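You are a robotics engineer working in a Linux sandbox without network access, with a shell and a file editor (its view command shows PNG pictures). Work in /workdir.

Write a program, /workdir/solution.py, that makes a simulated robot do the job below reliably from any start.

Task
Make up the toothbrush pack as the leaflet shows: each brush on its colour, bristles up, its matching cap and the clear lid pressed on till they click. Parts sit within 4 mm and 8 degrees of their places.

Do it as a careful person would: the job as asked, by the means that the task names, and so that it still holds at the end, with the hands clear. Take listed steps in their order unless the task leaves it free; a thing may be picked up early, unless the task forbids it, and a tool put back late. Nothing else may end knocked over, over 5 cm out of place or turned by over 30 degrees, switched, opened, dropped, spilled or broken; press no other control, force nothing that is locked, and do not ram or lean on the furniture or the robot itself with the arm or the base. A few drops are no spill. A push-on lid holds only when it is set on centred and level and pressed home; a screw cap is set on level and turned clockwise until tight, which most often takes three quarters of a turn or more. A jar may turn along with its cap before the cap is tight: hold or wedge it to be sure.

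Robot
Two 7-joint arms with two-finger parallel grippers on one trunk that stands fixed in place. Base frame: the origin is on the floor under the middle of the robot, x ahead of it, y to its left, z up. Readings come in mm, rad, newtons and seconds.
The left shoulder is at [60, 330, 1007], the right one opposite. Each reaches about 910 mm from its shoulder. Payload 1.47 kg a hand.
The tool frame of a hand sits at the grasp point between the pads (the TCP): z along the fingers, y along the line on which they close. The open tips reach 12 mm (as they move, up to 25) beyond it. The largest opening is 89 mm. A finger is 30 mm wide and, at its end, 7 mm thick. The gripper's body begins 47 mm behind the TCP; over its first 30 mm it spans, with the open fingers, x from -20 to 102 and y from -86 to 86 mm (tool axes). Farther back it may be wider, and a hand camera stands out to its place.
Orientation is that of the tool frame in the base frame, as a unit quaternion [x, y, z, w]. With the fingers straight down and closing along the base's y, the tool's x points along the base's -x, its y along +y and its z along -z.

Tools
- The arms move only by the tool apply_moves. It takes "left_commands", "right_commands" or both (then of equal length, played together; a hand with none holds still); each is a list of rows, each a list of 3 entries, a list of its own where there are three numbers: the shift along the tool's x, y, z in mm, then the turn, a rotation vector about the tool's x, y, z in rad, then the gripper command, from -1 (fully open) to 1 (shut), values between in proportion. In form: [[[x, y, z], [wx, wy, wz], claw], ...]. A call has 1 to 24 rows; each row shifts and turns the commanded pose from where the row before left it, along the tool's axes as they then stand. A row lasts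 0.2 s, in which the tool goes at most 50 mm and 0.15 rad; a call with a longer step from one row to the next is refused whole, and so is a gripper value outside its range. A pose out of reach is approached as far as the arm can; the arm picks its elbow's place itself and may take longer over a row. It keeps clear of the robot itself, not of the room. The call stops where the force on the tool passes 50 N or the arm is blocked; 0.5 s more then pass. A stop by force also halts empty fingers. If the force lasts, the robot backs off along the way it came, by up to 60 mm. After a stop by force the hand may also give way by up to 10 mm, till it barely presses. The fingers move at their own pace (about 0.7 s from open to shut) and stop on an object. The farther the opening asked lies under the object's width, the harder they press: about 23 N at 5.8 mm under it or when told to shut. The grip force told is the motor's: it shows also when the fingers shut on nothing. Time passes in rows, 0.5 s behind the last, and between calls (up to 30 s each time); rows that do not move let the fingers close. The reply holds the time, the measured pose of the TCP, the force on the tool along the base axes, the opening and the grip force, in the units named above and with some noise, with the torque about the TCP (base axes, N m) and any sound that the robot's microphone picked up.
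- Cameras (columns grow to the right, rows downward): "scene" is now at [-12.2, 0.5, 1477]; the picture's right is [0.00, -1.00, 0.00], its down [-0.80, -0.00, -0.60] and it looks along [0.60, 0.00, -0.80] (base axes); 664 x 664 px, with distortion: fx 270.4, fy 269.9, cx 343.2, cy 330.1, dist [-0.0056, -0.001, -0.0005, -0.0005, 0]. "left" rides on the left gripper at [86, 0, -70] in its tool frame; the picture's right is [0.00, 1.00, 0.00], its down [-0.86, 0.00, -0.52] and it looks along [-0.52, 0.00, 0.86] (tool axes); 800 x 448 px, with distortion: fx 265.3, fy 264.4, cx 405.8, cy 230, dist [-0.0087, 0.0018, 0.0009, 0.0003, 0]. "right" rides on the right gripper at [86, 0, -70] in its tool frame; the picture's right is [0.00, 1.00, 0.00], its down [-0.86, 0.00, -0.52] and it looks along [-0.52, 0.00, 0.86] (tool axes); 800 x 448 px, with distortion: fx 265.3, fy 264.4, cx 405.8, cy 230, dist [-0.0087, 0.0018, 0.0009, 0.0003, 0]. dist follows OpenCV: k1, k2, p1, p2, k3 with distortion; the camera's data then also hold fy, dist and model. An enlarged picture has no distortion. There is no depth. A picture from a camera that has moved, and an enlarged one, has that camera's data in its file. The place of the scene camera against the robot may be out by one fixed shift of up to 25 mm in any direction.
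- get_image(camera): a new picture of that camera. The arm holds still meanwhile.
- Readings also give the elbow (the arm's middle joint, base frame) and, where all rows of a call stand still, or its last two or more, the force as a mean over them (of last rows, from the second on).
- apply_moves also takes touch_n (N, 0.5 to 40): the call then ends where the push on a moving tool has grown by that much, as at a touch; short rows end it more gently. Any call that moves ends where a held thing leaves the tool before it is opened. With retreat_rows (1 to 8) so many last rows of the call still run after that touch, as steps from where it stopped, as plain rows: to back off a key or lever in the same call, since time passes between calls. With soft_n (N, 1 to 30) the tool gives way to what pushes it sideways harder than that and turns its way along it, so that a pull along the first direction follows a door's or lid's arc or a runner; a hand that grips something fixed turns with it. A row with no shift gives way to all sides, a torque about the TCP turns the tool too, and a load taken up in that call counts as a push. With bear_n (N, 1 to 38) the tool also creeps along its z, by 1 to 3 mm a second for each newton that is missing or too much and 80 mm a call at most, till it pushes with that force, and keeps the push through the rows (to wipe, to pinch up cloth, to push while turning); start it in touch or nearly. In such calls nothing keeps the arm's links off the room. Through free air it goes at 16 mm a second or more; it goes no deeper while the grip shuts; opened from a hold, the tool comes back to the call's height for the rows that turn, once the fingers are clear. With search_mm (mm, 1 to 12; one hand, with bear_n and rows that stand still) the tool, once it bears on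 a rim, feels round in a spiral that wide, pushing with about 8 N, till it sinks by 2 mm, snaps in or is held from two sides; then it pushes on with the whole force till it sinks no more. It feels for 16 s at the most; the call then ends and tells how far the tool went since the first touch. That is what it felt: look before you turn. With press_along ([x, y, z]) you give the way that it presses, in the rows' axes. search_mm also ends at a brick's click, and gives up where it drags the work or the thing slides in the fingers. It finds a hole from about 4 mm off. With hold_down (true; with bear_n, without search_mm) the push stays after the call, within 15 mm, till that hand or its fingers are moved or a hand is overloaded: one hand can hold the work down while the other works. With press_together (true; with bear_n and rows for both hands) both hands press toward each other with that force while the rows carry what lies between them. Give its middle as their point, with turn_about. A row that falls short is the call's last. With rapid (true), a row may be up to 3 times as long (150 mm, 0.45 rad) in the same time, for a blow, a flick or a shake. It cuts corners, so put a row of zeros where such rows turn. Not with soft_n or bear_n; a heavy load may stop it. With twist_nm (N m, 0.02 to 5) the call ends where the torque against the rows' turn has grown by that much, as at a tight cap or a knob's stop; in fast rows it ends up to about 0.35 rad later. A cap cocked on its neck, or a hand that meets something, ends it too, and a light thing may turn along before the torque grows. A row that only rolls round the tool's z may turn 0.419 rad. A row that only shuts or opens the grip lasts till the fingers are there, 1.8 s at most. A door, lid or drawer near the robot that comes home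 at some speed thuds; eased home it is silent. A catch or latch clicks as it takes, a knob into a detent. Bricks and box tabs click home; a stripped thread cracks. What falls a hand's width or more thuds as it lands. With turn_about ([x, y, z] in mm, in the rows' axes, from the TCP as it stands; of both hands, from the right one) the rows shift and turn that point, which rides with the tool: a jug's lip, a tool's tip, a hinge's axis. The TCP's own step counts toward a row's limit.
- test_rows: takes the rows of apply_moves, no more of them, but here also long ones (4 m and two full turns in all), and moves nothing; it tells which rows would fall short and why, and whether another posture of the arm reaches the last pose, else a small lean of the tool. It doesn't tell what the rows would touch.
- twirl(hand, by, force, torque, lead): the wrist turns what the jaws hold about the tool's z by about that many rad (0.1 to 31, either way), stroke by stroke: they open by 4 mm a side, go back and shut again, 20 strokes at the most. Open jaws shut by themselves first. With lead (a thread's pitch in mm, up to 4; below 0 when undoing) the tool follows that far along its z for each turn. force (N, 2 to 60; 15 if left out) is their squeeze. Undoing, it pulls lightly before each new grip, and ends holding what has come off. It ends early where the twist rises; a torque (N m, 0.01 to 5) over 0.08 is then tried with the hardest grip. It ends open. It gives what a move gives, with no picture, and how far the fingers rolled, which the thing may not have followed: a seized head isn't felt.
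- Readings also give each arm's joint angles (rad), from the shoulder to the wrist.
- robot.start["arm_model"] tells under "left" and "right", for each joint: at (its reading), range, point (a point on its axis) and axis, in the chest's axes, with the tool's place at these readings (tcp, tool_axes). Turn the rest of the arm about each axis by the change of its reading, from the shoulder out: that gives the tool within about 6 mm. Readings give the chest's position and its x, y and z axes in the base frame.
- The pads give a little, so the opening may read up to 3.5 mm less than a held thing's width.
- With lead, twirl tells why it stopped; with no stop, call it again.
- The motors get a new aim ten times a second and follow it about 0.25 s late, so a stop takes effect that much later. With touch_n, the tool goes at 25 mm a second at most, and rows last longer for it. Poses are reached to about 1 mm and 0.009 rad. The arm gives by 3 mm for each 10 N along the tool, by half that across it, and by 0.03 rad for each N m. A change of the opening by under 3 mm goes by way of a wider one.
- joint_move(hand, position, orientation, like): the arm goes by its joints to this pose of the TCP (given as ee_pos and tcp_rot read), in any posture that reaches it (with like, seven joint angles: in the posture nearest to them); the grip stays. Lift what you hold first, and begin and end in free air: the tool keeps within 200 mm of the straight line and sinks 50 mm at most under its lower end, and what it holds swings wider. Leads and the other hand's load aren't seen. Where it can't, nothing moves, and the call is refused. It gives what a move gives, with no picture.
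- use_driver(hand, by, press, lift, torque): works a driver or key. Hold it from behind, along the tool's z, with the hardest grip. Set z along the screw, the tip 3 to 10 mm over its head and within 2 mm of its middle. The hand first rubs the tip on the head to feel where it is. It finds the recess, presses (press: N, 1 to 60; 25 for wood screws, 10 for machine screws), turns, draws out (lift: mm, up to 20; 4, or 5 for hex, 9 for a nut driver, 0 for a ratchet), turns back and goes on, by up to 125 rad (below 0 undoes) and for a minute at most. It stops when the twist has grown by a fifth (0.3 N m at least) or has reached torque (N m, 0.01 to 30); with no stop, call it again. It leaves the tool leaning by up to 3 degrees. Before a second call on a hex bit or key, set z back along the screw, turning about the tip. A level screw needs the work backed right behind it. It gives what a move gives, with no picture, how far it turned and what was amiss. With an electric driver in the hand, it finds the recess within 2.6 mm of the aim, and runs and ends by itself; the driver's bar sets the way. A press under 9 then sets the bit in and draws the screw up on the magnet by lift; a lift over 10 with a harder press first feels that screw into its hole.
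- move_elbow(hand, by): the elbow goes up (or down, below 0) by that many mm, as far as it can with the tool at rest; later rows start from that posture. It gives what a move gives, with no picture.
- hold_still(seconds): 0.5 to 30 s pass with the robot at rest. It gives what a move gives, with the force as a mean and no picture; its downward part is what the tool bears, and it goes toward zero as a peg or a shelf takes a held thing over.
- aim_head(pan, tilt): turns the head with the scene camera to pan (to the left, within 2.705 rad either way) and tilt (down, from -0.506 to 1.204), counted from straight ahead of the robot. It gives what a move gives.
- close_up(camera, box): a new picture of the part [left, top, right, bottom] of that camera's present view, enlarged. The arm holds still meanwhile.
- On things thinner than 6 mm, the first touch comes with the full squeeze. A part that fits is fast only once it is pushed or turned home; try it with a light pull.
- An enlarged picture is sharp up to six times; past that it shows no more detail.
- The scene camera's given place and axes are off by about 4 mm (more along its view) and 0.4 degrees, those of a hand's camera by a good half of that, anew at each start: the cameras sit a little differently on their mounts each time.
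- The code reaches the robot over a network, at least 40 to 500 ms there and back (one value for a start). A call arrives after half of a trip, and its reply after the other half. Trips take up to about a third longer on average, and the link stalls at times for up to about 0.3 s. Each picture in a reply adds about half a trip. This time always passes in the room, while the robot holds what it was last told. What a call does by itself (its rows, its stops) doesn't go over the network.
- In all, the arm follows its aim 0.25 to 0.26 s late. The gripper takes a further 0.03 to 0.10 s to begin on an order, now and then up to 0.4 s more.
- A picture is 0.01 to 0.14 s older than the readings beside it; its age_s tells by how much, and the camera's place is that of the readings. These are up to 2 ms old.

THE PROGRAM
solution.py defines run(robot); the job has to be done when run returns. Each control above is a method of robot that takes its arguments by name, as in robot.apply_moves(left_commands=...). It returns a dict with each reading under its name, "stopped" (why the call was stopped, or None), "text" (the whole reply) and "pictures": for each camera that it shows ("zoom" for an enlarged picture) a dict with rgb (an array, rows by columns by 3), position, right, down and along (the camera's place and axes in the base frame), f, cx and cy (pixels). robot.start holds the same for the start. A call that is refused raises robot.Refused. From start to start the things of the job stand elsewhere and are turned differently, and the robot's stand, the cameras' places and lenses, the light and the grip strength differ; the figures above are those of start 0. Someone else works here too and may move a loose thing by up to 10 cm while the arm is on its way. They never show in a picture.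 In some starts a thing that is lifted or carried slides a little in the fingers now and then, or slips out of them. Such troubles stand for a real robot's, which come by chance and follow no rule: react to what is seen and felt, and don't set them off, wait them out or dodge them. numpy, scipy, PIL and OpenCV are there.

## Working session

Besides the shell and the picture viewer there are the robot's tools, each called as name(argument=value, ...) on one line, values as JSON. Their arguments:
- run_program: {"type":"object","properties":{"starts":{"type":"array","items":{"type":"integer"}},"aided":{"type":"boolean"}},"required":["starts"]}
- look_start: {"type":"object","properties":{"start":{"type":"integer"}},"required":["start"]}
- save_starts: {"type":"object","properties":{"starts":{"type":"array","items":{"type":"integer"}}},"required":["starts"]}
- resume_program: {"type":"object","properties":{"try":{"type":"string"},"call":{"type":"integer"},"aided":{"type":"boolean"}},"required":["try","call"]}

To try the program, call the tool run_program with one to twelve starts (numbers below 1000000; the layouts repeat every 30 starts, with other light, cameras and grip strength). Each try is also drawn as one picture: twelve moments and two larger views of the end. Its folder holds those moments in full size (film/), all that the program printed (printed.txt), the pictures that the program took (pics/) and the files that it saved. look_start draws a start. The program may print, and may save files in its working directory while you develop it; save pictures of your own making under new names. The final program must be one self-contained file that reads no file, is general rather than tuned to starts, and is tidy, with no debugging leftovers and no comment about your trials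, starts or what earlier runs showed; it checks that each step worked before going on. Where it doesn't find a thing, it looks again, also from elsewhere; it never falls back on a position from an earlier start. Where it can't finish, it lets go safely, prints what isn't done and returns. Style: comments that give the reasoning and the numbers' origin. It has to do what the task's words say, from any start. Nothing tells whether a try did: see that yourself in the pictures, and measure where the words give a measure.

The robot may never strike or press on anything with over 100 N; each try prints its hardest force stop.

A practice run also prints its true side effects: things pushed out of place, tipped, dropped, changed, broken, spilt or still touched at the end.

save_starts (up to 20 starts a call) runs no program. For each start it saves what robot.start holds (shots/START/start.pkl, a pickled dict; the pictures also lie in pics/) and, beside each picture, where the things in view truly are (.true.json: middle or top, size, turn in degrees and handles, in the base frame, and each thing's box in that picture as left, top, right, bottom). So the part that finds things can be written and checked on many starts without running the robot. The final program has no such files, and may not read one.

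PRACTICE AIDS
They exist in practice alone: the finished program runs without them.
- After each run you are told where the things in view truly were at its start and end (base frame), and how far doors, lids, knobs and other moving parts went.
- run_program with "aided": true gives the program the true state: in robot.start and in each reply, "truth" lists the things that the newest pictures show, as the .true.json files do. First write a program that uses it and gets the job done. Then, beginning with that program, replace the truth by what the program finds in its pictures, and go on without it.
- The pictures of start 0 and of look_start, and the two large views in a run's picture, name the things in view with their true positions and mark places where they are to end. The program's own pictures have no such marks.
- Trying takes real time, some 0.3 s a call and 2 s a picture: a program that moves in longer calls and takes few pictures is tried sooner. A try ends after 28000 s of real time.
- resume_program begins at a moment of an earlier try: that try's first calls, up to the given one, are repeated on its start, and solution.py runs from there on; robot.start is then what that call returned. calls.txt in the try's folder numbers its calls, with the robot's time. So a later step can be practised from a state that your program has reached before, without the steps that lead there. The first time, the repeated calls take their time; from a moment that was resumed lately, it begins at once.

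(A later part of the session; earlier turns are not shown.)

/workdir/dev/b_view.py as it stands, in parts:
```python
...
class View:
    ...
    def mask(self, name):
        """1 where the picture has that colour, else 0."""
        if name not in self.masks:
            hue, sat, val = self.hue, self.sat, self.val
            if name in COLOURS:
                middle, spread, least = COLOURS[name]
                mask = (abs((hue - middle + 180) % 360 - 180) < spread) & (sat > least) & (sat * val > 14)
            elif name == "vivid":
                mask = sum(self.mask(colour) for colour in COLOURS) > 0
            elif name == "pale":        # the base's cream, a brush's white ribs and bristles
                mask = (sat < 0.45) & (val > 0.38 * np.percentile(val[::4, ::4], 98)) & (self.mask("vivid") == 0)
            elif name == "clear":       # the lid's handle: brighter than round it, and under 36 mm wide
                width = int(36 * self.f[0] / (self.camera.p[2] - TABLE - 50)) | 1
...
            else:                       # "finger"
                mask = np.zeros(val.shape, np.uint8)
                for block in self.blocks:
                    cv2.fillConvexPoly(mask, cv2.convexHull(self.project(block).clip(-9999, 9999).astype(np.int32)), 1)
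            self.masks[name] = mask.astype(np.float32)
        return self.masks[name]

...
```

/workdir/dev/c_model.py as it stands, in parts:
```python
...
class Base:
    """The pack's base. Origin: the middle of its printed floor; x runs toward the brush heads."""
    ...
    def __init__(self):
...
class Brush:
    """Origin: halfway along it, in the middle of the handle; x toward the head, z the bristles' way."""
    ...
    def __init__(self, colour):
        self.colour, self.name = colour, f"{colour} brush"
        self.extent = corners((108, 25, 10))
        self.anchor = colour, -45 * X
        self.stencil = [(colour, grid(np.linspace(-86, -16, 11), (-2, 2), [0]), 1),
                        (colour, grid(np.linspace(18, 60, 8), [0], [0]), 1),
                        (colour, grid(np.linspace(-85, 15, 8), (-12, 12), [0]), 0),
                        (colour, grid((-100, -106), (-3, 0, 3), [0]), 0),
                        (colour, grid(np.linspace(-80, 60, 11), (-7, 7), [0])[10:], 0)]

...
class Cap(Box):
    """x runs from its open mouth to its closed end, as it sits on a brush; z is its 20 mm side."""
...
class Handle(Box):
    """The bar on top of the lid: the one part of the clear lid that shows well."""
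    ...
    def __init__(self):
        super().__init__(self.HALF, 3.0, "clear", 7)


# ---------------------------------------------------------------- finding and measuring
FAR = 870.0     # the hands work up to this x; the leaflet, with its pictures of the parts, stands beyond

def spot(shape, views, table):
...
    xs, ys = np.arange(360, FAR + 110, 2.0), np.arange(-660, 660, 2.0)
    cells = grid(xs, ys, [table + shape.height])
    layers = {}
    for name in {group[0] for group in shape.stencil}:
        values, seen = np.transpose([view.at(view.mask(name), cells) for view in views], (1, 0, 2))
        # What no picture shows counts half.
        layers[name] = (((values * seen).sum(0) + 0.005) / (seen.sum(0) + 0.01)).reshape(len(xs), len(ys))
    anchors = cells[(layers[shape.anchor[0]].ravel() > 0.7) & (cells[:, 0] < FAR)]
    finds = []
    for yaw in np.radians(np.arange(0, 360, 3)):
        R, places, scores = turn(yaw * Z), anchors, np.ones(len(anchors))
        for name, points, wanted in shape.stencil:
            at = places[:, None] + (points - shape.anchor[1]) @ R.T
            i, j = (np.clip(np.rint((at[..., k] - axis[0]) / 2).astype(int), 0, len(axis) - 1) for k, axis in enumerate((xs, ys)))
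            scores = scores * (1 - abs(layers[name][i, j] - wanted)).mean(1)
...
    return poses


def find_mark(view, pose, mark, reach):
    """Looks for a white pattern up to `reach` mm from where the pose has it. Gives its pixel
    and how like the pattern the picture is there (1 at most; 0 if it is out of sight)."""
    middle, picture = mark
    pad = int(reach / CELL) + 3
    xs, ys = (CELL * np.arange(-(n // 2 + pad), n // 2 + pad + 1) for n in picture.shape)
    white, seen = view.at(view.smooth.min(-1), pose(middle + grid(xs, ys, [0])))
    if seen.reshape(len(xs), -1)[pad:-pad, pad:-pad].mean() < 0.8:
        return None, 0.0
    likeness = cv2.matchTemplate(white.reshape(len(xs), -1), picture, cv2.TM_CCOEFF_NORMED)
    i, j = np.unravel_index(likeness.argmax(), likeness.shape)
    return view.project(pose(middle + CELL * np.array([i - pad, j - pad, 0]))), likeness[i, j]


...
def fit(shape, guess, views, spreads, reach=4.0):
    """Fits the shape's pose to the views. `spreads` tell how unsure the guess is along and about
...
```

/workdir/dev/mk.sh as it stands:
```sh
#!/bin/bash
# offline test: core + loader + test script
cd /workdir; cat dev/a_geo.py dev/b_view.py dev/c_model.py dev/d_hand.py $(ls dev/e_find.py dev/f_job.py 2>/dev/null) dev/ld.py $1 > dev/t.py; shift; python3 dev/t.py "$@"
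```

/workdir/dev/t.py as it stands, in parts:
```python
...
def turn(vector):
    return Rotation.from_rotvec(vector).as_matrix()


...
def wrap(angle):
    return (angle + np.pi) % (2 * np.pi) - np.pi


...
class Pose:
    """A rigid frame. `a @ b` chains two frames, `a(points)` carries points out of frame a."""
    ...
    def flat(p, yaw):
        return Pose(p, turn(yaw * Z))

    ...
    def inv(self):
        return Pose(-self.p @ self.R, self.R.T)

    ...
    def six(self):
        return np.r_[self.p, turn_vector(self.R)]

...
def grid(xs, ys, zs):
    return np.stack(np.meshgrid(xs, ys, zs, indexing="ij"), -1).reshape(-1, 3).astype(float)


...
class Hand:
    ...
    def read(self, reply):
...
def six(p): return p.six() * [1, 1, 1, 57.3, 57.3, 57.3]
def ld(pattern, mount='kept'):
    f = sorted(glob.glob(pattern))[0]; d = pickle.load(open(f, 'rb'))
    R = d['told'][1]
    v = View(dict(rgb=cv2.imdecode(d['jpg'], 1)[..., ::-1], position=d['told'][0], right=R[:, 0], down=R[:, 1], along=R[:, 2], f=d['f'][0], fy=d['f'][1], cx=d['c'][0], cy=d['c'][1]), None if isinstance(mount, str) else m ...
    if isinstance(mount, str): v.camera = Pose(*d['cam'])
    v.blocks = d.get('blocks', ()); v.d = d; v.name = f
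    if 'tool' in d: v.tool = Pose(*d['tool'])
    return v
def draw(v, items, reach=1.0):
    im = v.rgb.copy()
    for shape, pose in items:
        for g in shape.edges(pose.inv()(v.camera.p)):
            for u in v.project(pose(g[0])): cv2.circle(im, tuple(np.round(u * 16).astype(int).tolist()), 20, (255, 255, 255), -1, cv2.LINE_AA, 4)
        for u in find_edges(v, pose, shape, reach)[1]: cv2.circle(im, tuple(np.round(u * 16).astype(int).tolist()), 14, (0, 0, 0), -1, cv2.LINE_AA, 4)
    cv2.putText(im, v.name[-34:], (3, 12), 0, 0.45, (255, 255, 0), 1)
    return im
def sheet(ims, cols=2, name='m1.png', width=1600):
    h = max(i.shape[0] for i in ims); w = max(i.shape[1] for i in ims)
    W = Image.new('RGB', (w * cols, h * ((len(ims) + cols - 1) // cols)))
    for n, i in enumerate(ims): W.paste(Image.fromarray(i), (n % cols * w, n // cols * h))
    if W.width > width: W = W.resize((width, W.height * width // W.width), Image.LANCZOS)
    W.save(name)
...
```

```bash
cd /workdir && python3 - <<'EOF'
s = open('dev/c_model.py').read()
a = s.index('def spot('); b = s.index('def find_mark(')
s = s[:a] + '''def spot(shape, views, table):
    """Looks for the shape, lying level, all over the table. Gives up to three rough poses, the best first."""
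    xs, ys = np.arange(360, FAR + 110, 2.0), np.arange(-660, 660, 2.0)
    cells = grid(xs, ys, [table + shape.height])
    layers = {}
    for name in {group[0] for group in shape.stencil}:
        values, seen = np.transpose([view.at(view.mask(name), cells) for view in views], (1, 0, 2))
        # What no picture shows counts half.
        layers[name] = (((values * seen).sum(0) + 0.005) / (seen.sum(0) + 0.01)).reshape(len(xs), len(ys))
    anchors = cells[(layers[shape.anchor[0]].ravel() > 0.7) & (cells[:, 0] < FAR)]
    finds = []
    for yaw in np.radians(np.arange(0, 360, 3)):
        R, places, scores = turn(yaw * Z), anchors, np.ones(len(anchors))
        for name, points, wanted in shape.stencil:
            at = places[:, None] + (points - shape.anchor[1]) @ R.T
            i, j = (np.clip(np.rint((at[..., k] - axis[0]) / 2).astype(int), 0, len(axis) - 1) for k, axis in enumerate((xs, ys)))
            scores = scores * (1 - abs(layers[name][i, j] - wanted)).mean(1)
            places, scores = places[scores > 0.35], scores[scores > 0.35]     # true finds score over 0.5
        finds.append(np.c_[places - R @ shape.anchor[1], np.full(len(scores), yaw), scores])
    finds, poses = np.vstack(finds), []
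    while len(finds) and len(poses) < 3:
        best = finds[finds[:, 4].argmax()]
        off = np.c_[finds[:, :3] - best[:3], wrap(finds[:, 3] - best[3])]
        near = np.linalg.norm(off[:, :3], axis=1) < 25
        mean = best[:4] + off[near & (abs(off[:, 3]) < 0.8) & (finds[:, 4] > 0.9 * best[4])].mean(0)
        poses.append(Pose.flat(mean[:3], mean[3])); poses[-1].score = best[4]
        finds = finds[~near]
    return poses


''' + s[b:]
open('dev/c_model.py', 'w').write(s)
s = open('dev/b_view.py').read()
s = s.replace('''                light = self.smooth[..., 2]
                around = cv2.morphologyEx(light, cv2.MORPH_OPEN, cv2.getStructuringElement(cv2.MORPH_ELLIPSE, (width, width)))
                mask = (light > 1.11 * around) & (sat < 0.35)''', '''                around = cv2.morphologyEx(val, cv2.MORPH_OPEN, cv2.getStructuringElement(cv2.MORPH_ELLIPSE, (width, width)))
                mask = (val > 1.11 * around) & (sat < 0.35)''')
open('dev/b_view.py', 'w').write(s)
EOF
cat > dev/m7.py <<'EOF'
def tru(vs, name):
    for v in vs:
        for t in v.d['truth'] or []:
            if t['name'] == name: return t
ims = []
for d in sorted(glob.glob('runs/019_*')) + sorted(glob.glob('runs/018_*')):
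    vs = [ld(d + '/*survey' + s + '.pkl') for s in ('left', 'right')]
    out = []; t0 = time.time()
    for shape, name, dy, per, w in [(Base(), 'toothbrush pack base', 0, 360, vs)] + [(Brush(c), c + ' toothbrush', 90, 360, vs[:1]) for c in ('pink', 'green')] + [(Cap(c), c + ' brush cap', 90, 180, vs[1:]) for c in Base.LANES] + [(Handle(), 'pack lid', 0, 180, vs[1:])]:
        ps = spot(shape, w, 740.); t = tru(vs, name)
        if not ps or t is None: out.append('    --none--     '); continue
        p = ps[0]
        e = np.linalg.norm(p.p[:2] - t['centre'][:2]); a = (np.degrees(p.yaw) - t['yaw'] - dy + per / 2) % per - per / 2
        out.append(f'{p.score:.2f}/{e:3.0f}/{a:3.0f}|{ps[1].score if ps[1:] else 0:.1f} ')
    print(d[-7:], ' '.join(out), f'{time.time() - t0:.1f}s')
    v = vs[1]; im = v.rgb.copy(); im[v.mask('clear') > 0, 0] = 255
    ims.append(im[:, 200:700])
sheet(ims[:12], 4, width=1600)
EOF
dev/mk.sh dev/m7.py
```

```text
start10 0.63/  4/ -2|0.0  0.68/  6/  1|0.5  0.98/  6/  1|0.4  0.98/  2/ -0|0.0  0.98/  2/  0|0.4  0.98/  3/ -0|0.5  0.98/  2/ -3|0.5  0.81/  5/ -5|0.7  2.6s
start11 0.85/  1/  0|0.0  0.69/  1/  1|0.5  0.93/  2/  0|0.5  0.98/  2/ -3|0.5  0.98/  2/  0|0.5  0.98/  2/ -3|0.0  0.97/  2/ -4|0.7  0.71/304/  4|0.5  2.9s
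start12 0.86/  4/  0|0.0  0.69/  3/ -1|0.5  0.98/  1/ -1|0.5  0.98/  1/ -2|0.6  0.98/  1/  0|0.5  0.98/  1/ -5|0.0  0.98/  1/ -6|0.0  0.97/  1/ -1|0.7  3.2s
start13 0.87/  2/ -1|0.0  0.72/  4/  0|0.6  0.91/  1/  0|0.5  0.98/  4/ -0|0.4  0.98/  3/  0|0.0  0.98/  4/ -2|0.0  0.97/  4/ -1|0.0  0.98/  3/  0|0.8  2.8s
start14 0.93/  2/ -0|0.0  0.74/  3/  0|0.5  0.95/  5/  0|0.4  0.98/  3/  0|0.0  0.98/  3/  1|0.0  0.98/  4/  1|0.0  0.96/  4/ -4|0.8  0.69/  7/ -4|0.6  2.8s
start15 0.93/  1/ -0|0.0  0.61/  3/  1|0.5  0.56/  8/  1|0.5  0.98/  0/  1|0.0  0.98/  2/ -3|0.0  0.98/  1/ -1|0.0  0.97/  1/ -2|0.7  0.75/  5/ -4|0.7  2.5s
start16 0.96/  3/ -0|0.0  0.69/  0/  0|0.4  0.92/  3/  0|0.5  0.98/  2/ -2|0.5  0.98/  3/ -0|0.5  0.98/  2/ -2|0.5  0.94/  3/ -3|0.6  0.78/201/  1|0.7  3.2s
start17 0.93/  1/  0|0.0  0.68/  4/ -1|0.6  0.93/  3/ -0|0.4  0.98/  2/ -1|0.6  0.98/  2/  3|0.6  0.98/  1/ -0|0.6  0.98/  1/ -1|0.6  0.98/  7/  2|0.7  2.9s
start18 0.97/  2/ -0|0.0  0.59/  4/  0|0.4  0.86/  2/ -0|0.0  0.98/  1/ -1|0.7  0.98/  2/  1|0.6  0.98/  1/ -3|0.5  0.98/  1/ -2|0.0  0.98/  3/  1|0.6  2.8s
start19 0.97/  2/  0|0.0  0.61/  3/  0|0.5  0.85/  1/ -0|0.5  0.98/  2/  2|0.0  0.98/  2/  1|0.5  0.98/  1/ -2|0.5  0.98/  2/ -4|0.5  0.73/159/-74|0.6  2.7s
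_start0 0.84/  2/  3|0.0  0.67/  1/  0|0.5  0.94/  3/  0|0.4  0.98/  4/  0|0.0  0.98/  4/  3|0.0  0.98/  3/ -0|0.0  0.98/  4/ -3|0.6  0.65/305/ 39|0.6  2.2s
_start1 0.87/  3/  1|0.0  0.79/  2/  0|0.5  0.96/  4/  0|0.6  0.98/  2/  1|0.0  0.98/  1/ -1|0.0  0.98/  1/ -1|0.5  0.96/  1/ -7|0.6  0.76/  4/ -5|0.6  2.5s
_start2 0.88/  2/ -1|0.0  0.62/  4/ -1|0.6      --none--      0.98/  1/  2|0.6  0.98/  2/  3|0.5  0.98/  1/  1|0.6  0.87/  3/-10|0.8  0.59/306/ 50|0.5  3.4s
_start3 0.92/  1/  0|0.0  0.76/  2/ -1|0.4  0.97/  2/ -1|0.4  0.98/  1/ -2|0.0  0.98/  3/  1|0.0  0.98/  1/  1|0.0  0.98/  2/ -5|0.0  0.96/  4/  1|0.6  2.9s
_start4 0.87/  2/  0|0.0  0.61/  3/ -1|0.5  0.62/  3/  2|0.0  0.98/  2/  2|0.6  0.93/  5/-12|0.5  0.98/  0/  3|0.5  0.95/363/-14|0.8  0.83/296/ 84|0.6  2.7s
_start5 0.86/  2/ -1|0.0  0.72/  2/  0|0.4  0.89/  4/  0|0.6  0.98/  3/  1|0.6  0.54/336/ 52|0.5  0.98/  3/  0|0.6  0.79/  5/ -4|0.6  0.63/413/-84|0.6  3.1s
_start6 0.95/  2/ -0|0.0  0.56/  1/  1|0.5  0.90/  2/  1|0.5  0.98/  2/ -0|0.6  0.98/  2/  3|0.5  0.98/  2/  1|0.5  0.98/  2/ -1|0.6  0.98/  3/ -0|0.6  2.5s
_start7 0.93/  1/ -1|0.0  0.73/  5/  0|0.4  0.90/  3/  0|0.5  0.98/  2/  2|0.6  0.98/  2/ -0|0.6  0.98/  2/ -2|0.6  0.97/  2/ -4|0.6  0.73/  7/ -1|0.6  3.2s
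_start8 0.96/  1/ -0|0.0  0.62/  2/ -1|0.5  0.93/  0/ -1|0.4  0.98/  3/  2|0.0  0.98/  4/  3|0.0  0.98/  3/ -2|0.0  0.98/  3/ -3|0.5  0.98/  3/  0|0.7  2.3s
_start9 0.89/  1/ -0|0.0  0.53/  5/  0|0.4  0.91/  3/  0|0.4  0.98/  3/  1|0.0  0.98/  2/  2|0.4  0.98/  2/ -2|0.5  0.98/  2/ -0|0.5  0.64/308/ 47|0.5  4.9s
```

View /workdir/m1.png

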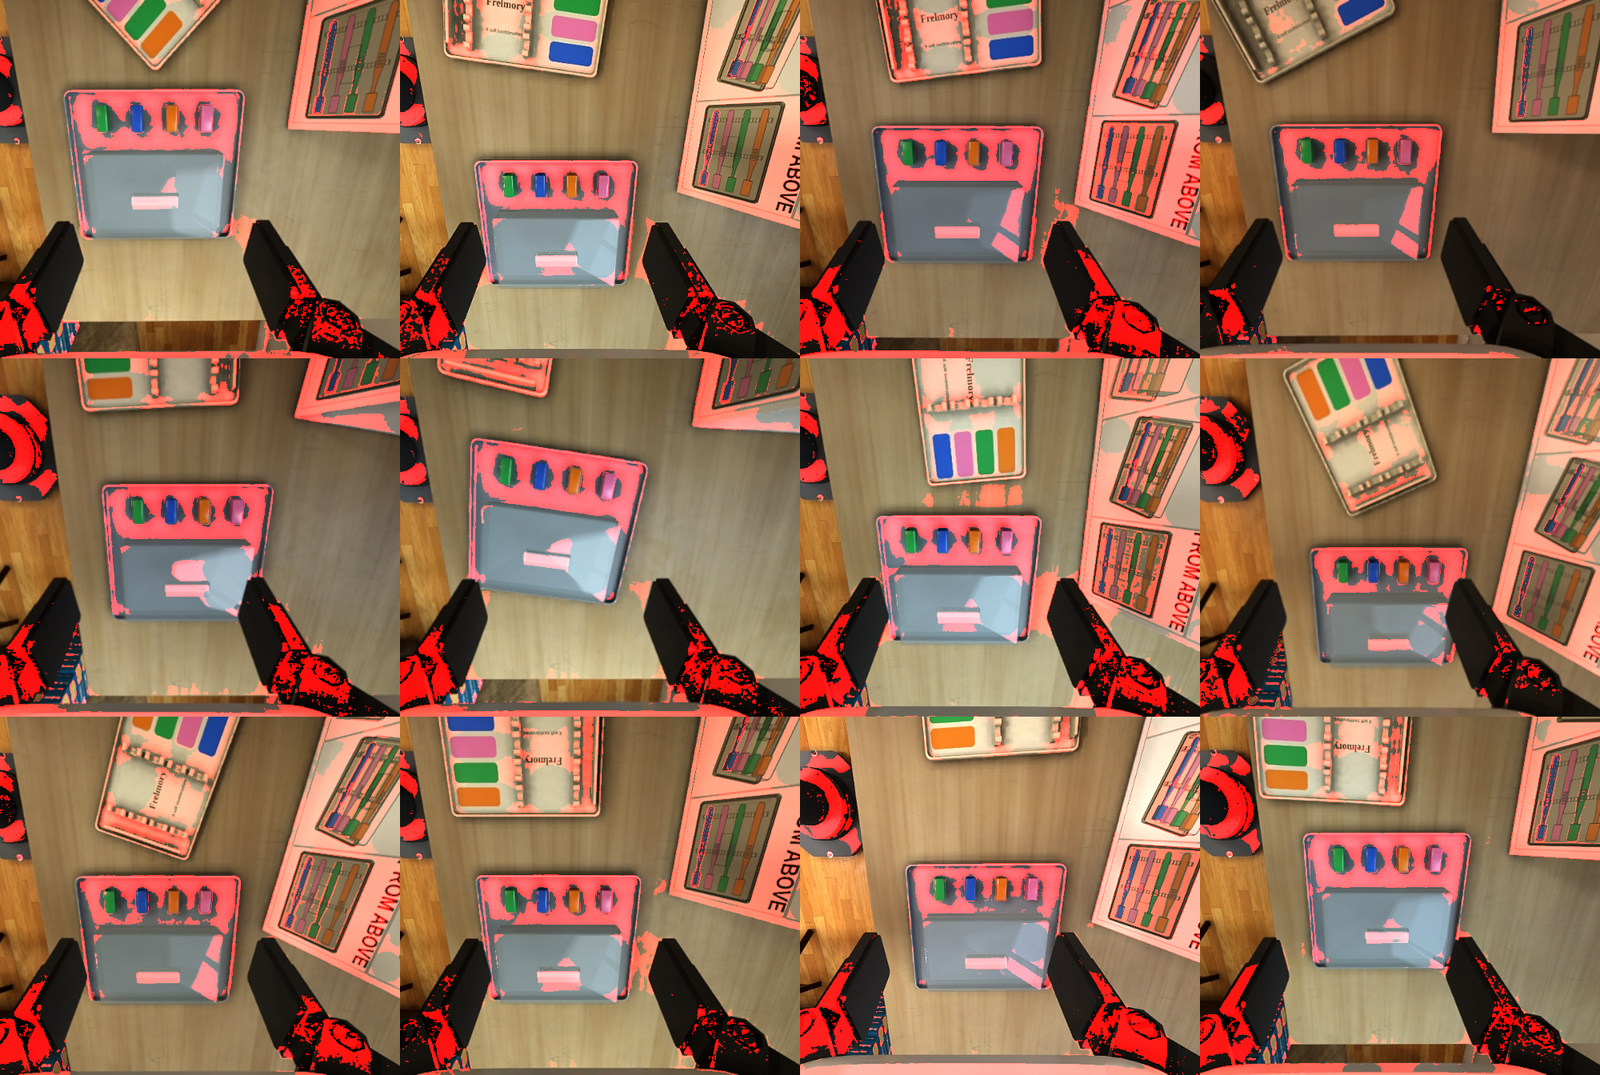

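```bash
cd /workdir && python3 - <<'EOF'
s = open('dev/c_model.py').read()
s = s.replace('''(colour, grid(np.linspace(-80, 60, 11), (-7, 7), [0])[10:], 0)]''', '''(colour, grid(np.linspace(38, 58, 5), (-6, 6), [0]), 0)]''')
s = s.replace('''        super().__init__(self.HALF, 3.0, "clear", 7)
''', '''        super().__init__(self.HALF, 3.0, "clear", 7)
        self.stencil.append(("clear", grid(np.linspace(-60, 60, 7), (-34, -26, 26, 34), [0]), 0))
''')
s = s.replace('''        poses.append(Pose.flat(mean[:3], mean[3])); poses[-1].score = best[4]
''', '''        poses.append((Pose.flat(mean[:3], mean[3]), best[4]))
''').replace("Gives up to three rough poses, the best first.", "Gives up to three (rough pose, score), the best first.")
open('dev/c_model.py', 'w').write(s)
s = open('dev/m7.py').read()
s = s.replace('p = ps[0]', 'p, sc = ps[0]').replace('p.score', 'sc').replace('ps[1].score', 'ps[1][1]').replace("[(Cap(c), c + ' brush cap', 90, 180, vs[1:]) for c in Base.LANES] + ", '').replace("('pink', 'green')", 'Base.LANES')
open('dev/m7.py', 'w').write(s)
EOF
dev/mk.sh dev/m7.py
cat > dev/m8.py <<'EOF'
ims = []
H = Handle()
for n in ('012_start2/002', '012_start2/004', '012_start2/005', '012_start2/006', '012_start2/008', '014_start2/001', '014_start2/002'):
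    v = ld(f'runs/{n}*.pkl')
    if n[-3:] in ('006', '008'): g = v.tool @ held
    elif n.startswith('014'): g = Pose.flat([661, -21, 787], np.radians(92))
    else: g = Pose.flat([733, -334, 786], 0)
    p, s = fit(H, g, [v], [5, 5, 8, .01, .01, .1], 6)
    if n[-3:] == '005': held = v.tool.inv() @ p
    print(n, six(g.inv() @ p), round(s, 2), v.camera.p - p.p)
    ims.append(draw(v, [(H, p)]))
bR = Pose.flat([645.3, -27, 743.95], -1.5207)
v = ld('runs/009_start2/003*.pkl'); b, s = fit(Base(), bR, [v], [5, 5, .2, .001, .001, .05], 6); print(six(bR.inv() @ b), s)
it = [(Base(), b)]
for c, y in Base.LANES.items():
    g = b @ Pose([-1.5, y, 14.3]); p, s = fit(Brush(c), g, [v], [3, 2, .2, .01, .002, .02], 4); print(c, six(g.inv() @ p), round(s, 2), [round(float(find_mark(v, p, m, 1)[1]), 2) for m in Brush.marks]); it.append((Brush(c), p))
ims.append(draw(v, it))
for n in ('011', '023', '022'):
    v = ld(f'runs/007_start2/{n}*.pkl'); b, s = fit(Base(), bR, [v], [5, 5, .2, .001, .001, .05], 6); print(n, six(bR.inv() @ b), s)
    for c, y in Base.LANES.items():
        g = b @ Pose([-1.5, y, 14.3]); p, s = fit(Brush(c), g, [v], [3, 2, .2, .01, .002, .02], 4); print(c, six(g.inv() @ p), round(s, 2), [round(float(find_mark(v, p, m, 1)[1]), 2) for m in Brush.marks])
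sheet(ims, 2)
EOF
dev/mk.sh dev/m8.py
```

```text
start10 0.63/  4/ -2|0.0  0.93/  7/  1|0.4  0.85/  5/  0|0.5  0.93/  6/ -0|0.4  0.90/  6/ -0|0.4  0.75/  5/ -6|0.7  3.4s
start11 0.85/  1/  0|0.0  0.89/  3/  1|0.4  0.87/  1/  1|0.4  0.96/  2/  1|0.4  0.96/  3/  0|0.5  0.69/304/  5|0.5  2.1s
start12 0.86/  4/  0|0.0  0.95/  2/ -1|0.5  0.93/  3/ -1|0.5  0.97/  2/ -1|0.5  0.94/  3/ -1|0.4  0.93/  1/ -2|0.6  2.8s
start13 0.87/  2/ -1|0.0  0.95/  1/  0|0.5  0.97/  2/  0|0.5  0.98/  1/  0|0.4  0.98/  2/  0|0.4  0.96/  3/ -1|0.7  3.4s
start14 0.93/  2/ -0|0.0  0.97/  4/  2|0.4  0.86/  2/  0|0.5  0.95/  4/  0|0.5  0.97/  3/  0|0.5  0.56/  8/ -3|0.5  3.5s
start15 0.93/  1/ -0|0.0  0.72/  7/  0|0.5  0.83/  3/  0|0.5  0.63/  8/  1|0.5  0.80/  5/  0|0.4  0.69/225/ 11|0.7  3.4s
start16 0.96/  3/ -0|0.0  0.98/  3/  0|0.4  0.94/  1/  0|0.4  0.98/  3/  0|0.5  0.98/  2/  0|0.5  0.65/301/  4|0.5  3.8s
start17 0.93/  1/  0|0.0  0.96/  4/ -1|0.4  0.78/  3/ -1|0.4  0.98/  4/ -1|0.4  0.97/  3/ -1|0.4  0.97/  7/  1|0.5  4.4s
start18 0.97/  2/ -0|0.0  0.93/  5/ -1|0.4  0.88/  2/ -0|0.4  0.97/  3/  0|0.0  0.94/  4/ -0|0.0  0.97/  3/ -0|0.6  3.9s
start19 0.97/  2/  0|0.0  0.98/  1/  0|0.5  0.95/  5/  0|0.4  0.95/  1/  0|0.4  0.97/  1/ -0|0.5  0.62/302/  3|0.6  3.9s
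_start0 0.84/  2/  3|0.0  0.98/  2/  0|0.0  0.89/  1/  0|0.4  0.98/  3/  0|0.4  0.97/  2/  0|0.4  0.52/357/ 24|0.5  3.1s
_start1 0.87/  3/  1|0.0  0.98/  6/  0|0.4  0.89/  3/  0|0.5  0.97/  4/  0|0.4  0.98/  5/  0|0.4  0.71/  4/ -4|0.5  3.6s
_start2 0.88/  2/ -1|0.0  0.98/  4/ -1|0.4  0.92/  4/ -1|0.5      --none--      0.98/  4/ -1|0.4  0.43/306/ 49|0.4  3.9s
_start3 0.92/  1/  0|0.0  0.89/  4/  1|0.0  0.95/  3/ -2|0.4  0.88/  2/  0|0.4  0.89/  3/ -0|0.0  0.96/  4/  1|0.5  3.9s
_start4 0.87/  2/  0|0.0  0.93/  0/  0|0.4  0.82/  2/ -0|0.5  0.63/  3/  2|0.4  0.97/  1/  0|0.5  0.67/296/ 84|0.4  3.4s
_start5 0.86/  2/ -1|0.0  0.98/  4/  0|0.4  0.97/  2/  0|0.4  0.98/  4/  0|0.4  0.98/  3/  0|0.6  0.52/286/  2|0.5  3.0s
_start6 0.95/  2/ -0|0.0  0.98/  2/  1|0.4  0.85/  1/  1|0.5  0.98/  3/  1|0.4  0.98/  3/  1|0.4  0.97/  3/ -1|0.5  2.9s
_start7 0.93/  1/ -1|0.0  0.98/  1/  0|0.4  0.97/  2/ -0|0.4  0.98/  2/  0|0.4  0.98/  2/  0|0.4  0.65/  7/ -0|0.5  2.8s
_start8 0.96/  1/ -0|0.0  0.97/  1/  0|0.4  0.78/  1/ -1|0.5  0.88/  0/  0|0.5  0.87/  1/ -0|0.4  0.97/  3/  1|0.5  2.9s
_start9 0.89/  1/ -0|0.0  0.97/  2/  0|0.5  0.84/  1/  0|0.5  0.98/  2/  0|0.4  0.98/  2/  0|0.4  0.54/309/ 39|0.5  2.7s
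012_start2/002 [ -7.31  -0.46 -12.18  -0.01   0.77   0.18] 1.0 [ 93.78  -0.04 195.75]
012_start2/004 [-3.99 -0.57 -8.86  0.    0.02  0.15] 0.89 [ 91.56   1.27 131.53]
012_start2/005 [-1.53 -0.54 -1.62  0.07  0.44 -0.31] 0.74 [88.9  -0.56 95.59]
012_start2/006 [-0.03 -0.47 -0.52  0.05  0.48 -0.03] 0.85 [89.04 -0.39 96.  ]
012_start2/008 [ 3.14  0.14  1.53 -0.02  0.26  0.17] 0.78 [-1.95 85.88 94.48]
014_start2/001 [ -9.31   2.53 -12.17   0.     0.63  -0.13] 0.97 [ -4.72  93.76 177.14]
014_start2/002 [ -4.9    1.45 -17.57   0.05  -0.05  -0.08] 0.87 [ -0.22  90.7  190.64]
[ 0.72  1.31 -0.08 -0.    0.01 -0.05] 0.79375
blue [-0.36  0.77  0.   -0.03 -0.   -0.44] 0.56 [0.0, 0.84]
pink [ 0.68  0.02  0.    0.   -0.   -0.22] 0.48 [0.0, 0.87]
green [ 0.15  0.32  0.    0.01 -0.    0.09] 0.48 [0.0, 0.9]
orange [ 0.46 -0.08  0.   -0.01 -0.    0.3 ] 0.5 [0.0, 0.83]
011 [-0.66  2.11 -0.42 -0.01  0.04 -0.49] 0.65
blue [0. 0. 0. 0. 0. 0.] 0.0 [0.11, 0.09]
pink [ 0.66  0.27 -0.05  0.05 -0.02 -0.19] 0.59 [0.71, 0.86]
green [0. 0. 0. 0. 0. 0.] 0.0 [0.09, 0.13]
orange [0. 0. 0. 0. 0. 0.] 0.0 [0.04, 0.06]
023 [-0.69  0.34 -0.28  0.    0.03 -0.26] 0.55
blue [-0.17  0.92  0.   -0.1  -0.   -0.  ] 0.51 [0.69, 0.73]
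pink [ 0.91  0.1   0.01  0.13  0.   -0.12] 0.36 [0.68, 0.86]
green [ 0.24 -0.69 -0.01  0.06 -0.01  0.09] 0.47 [0.68, 0.86]
orange [ 0.83 -0.78  0.04  0.04  0.    0.27] 0.3 [0.66, 0.82]
022 [-1.17  2.97 -0.2   0.    0.02 -0.66] 0.43564356435643564
blue [ 1.53  1.3  -0.07 -0.12 -0.   -0.78] 0.58 [0.83, 0.0]
pink [ 2.39  0.9  -0.07 -0.06  0.    0.1 ] 0.53 [0.83, 0.0]
green [-3.98 -1.34  0.01  0.02  0.   -0.18] 0.6 [0.41, 0.0]
orange [ 2.42 -1.08 -0.06  0.08  0.   -0.59] 0.57 [0.87, 0.0]
```

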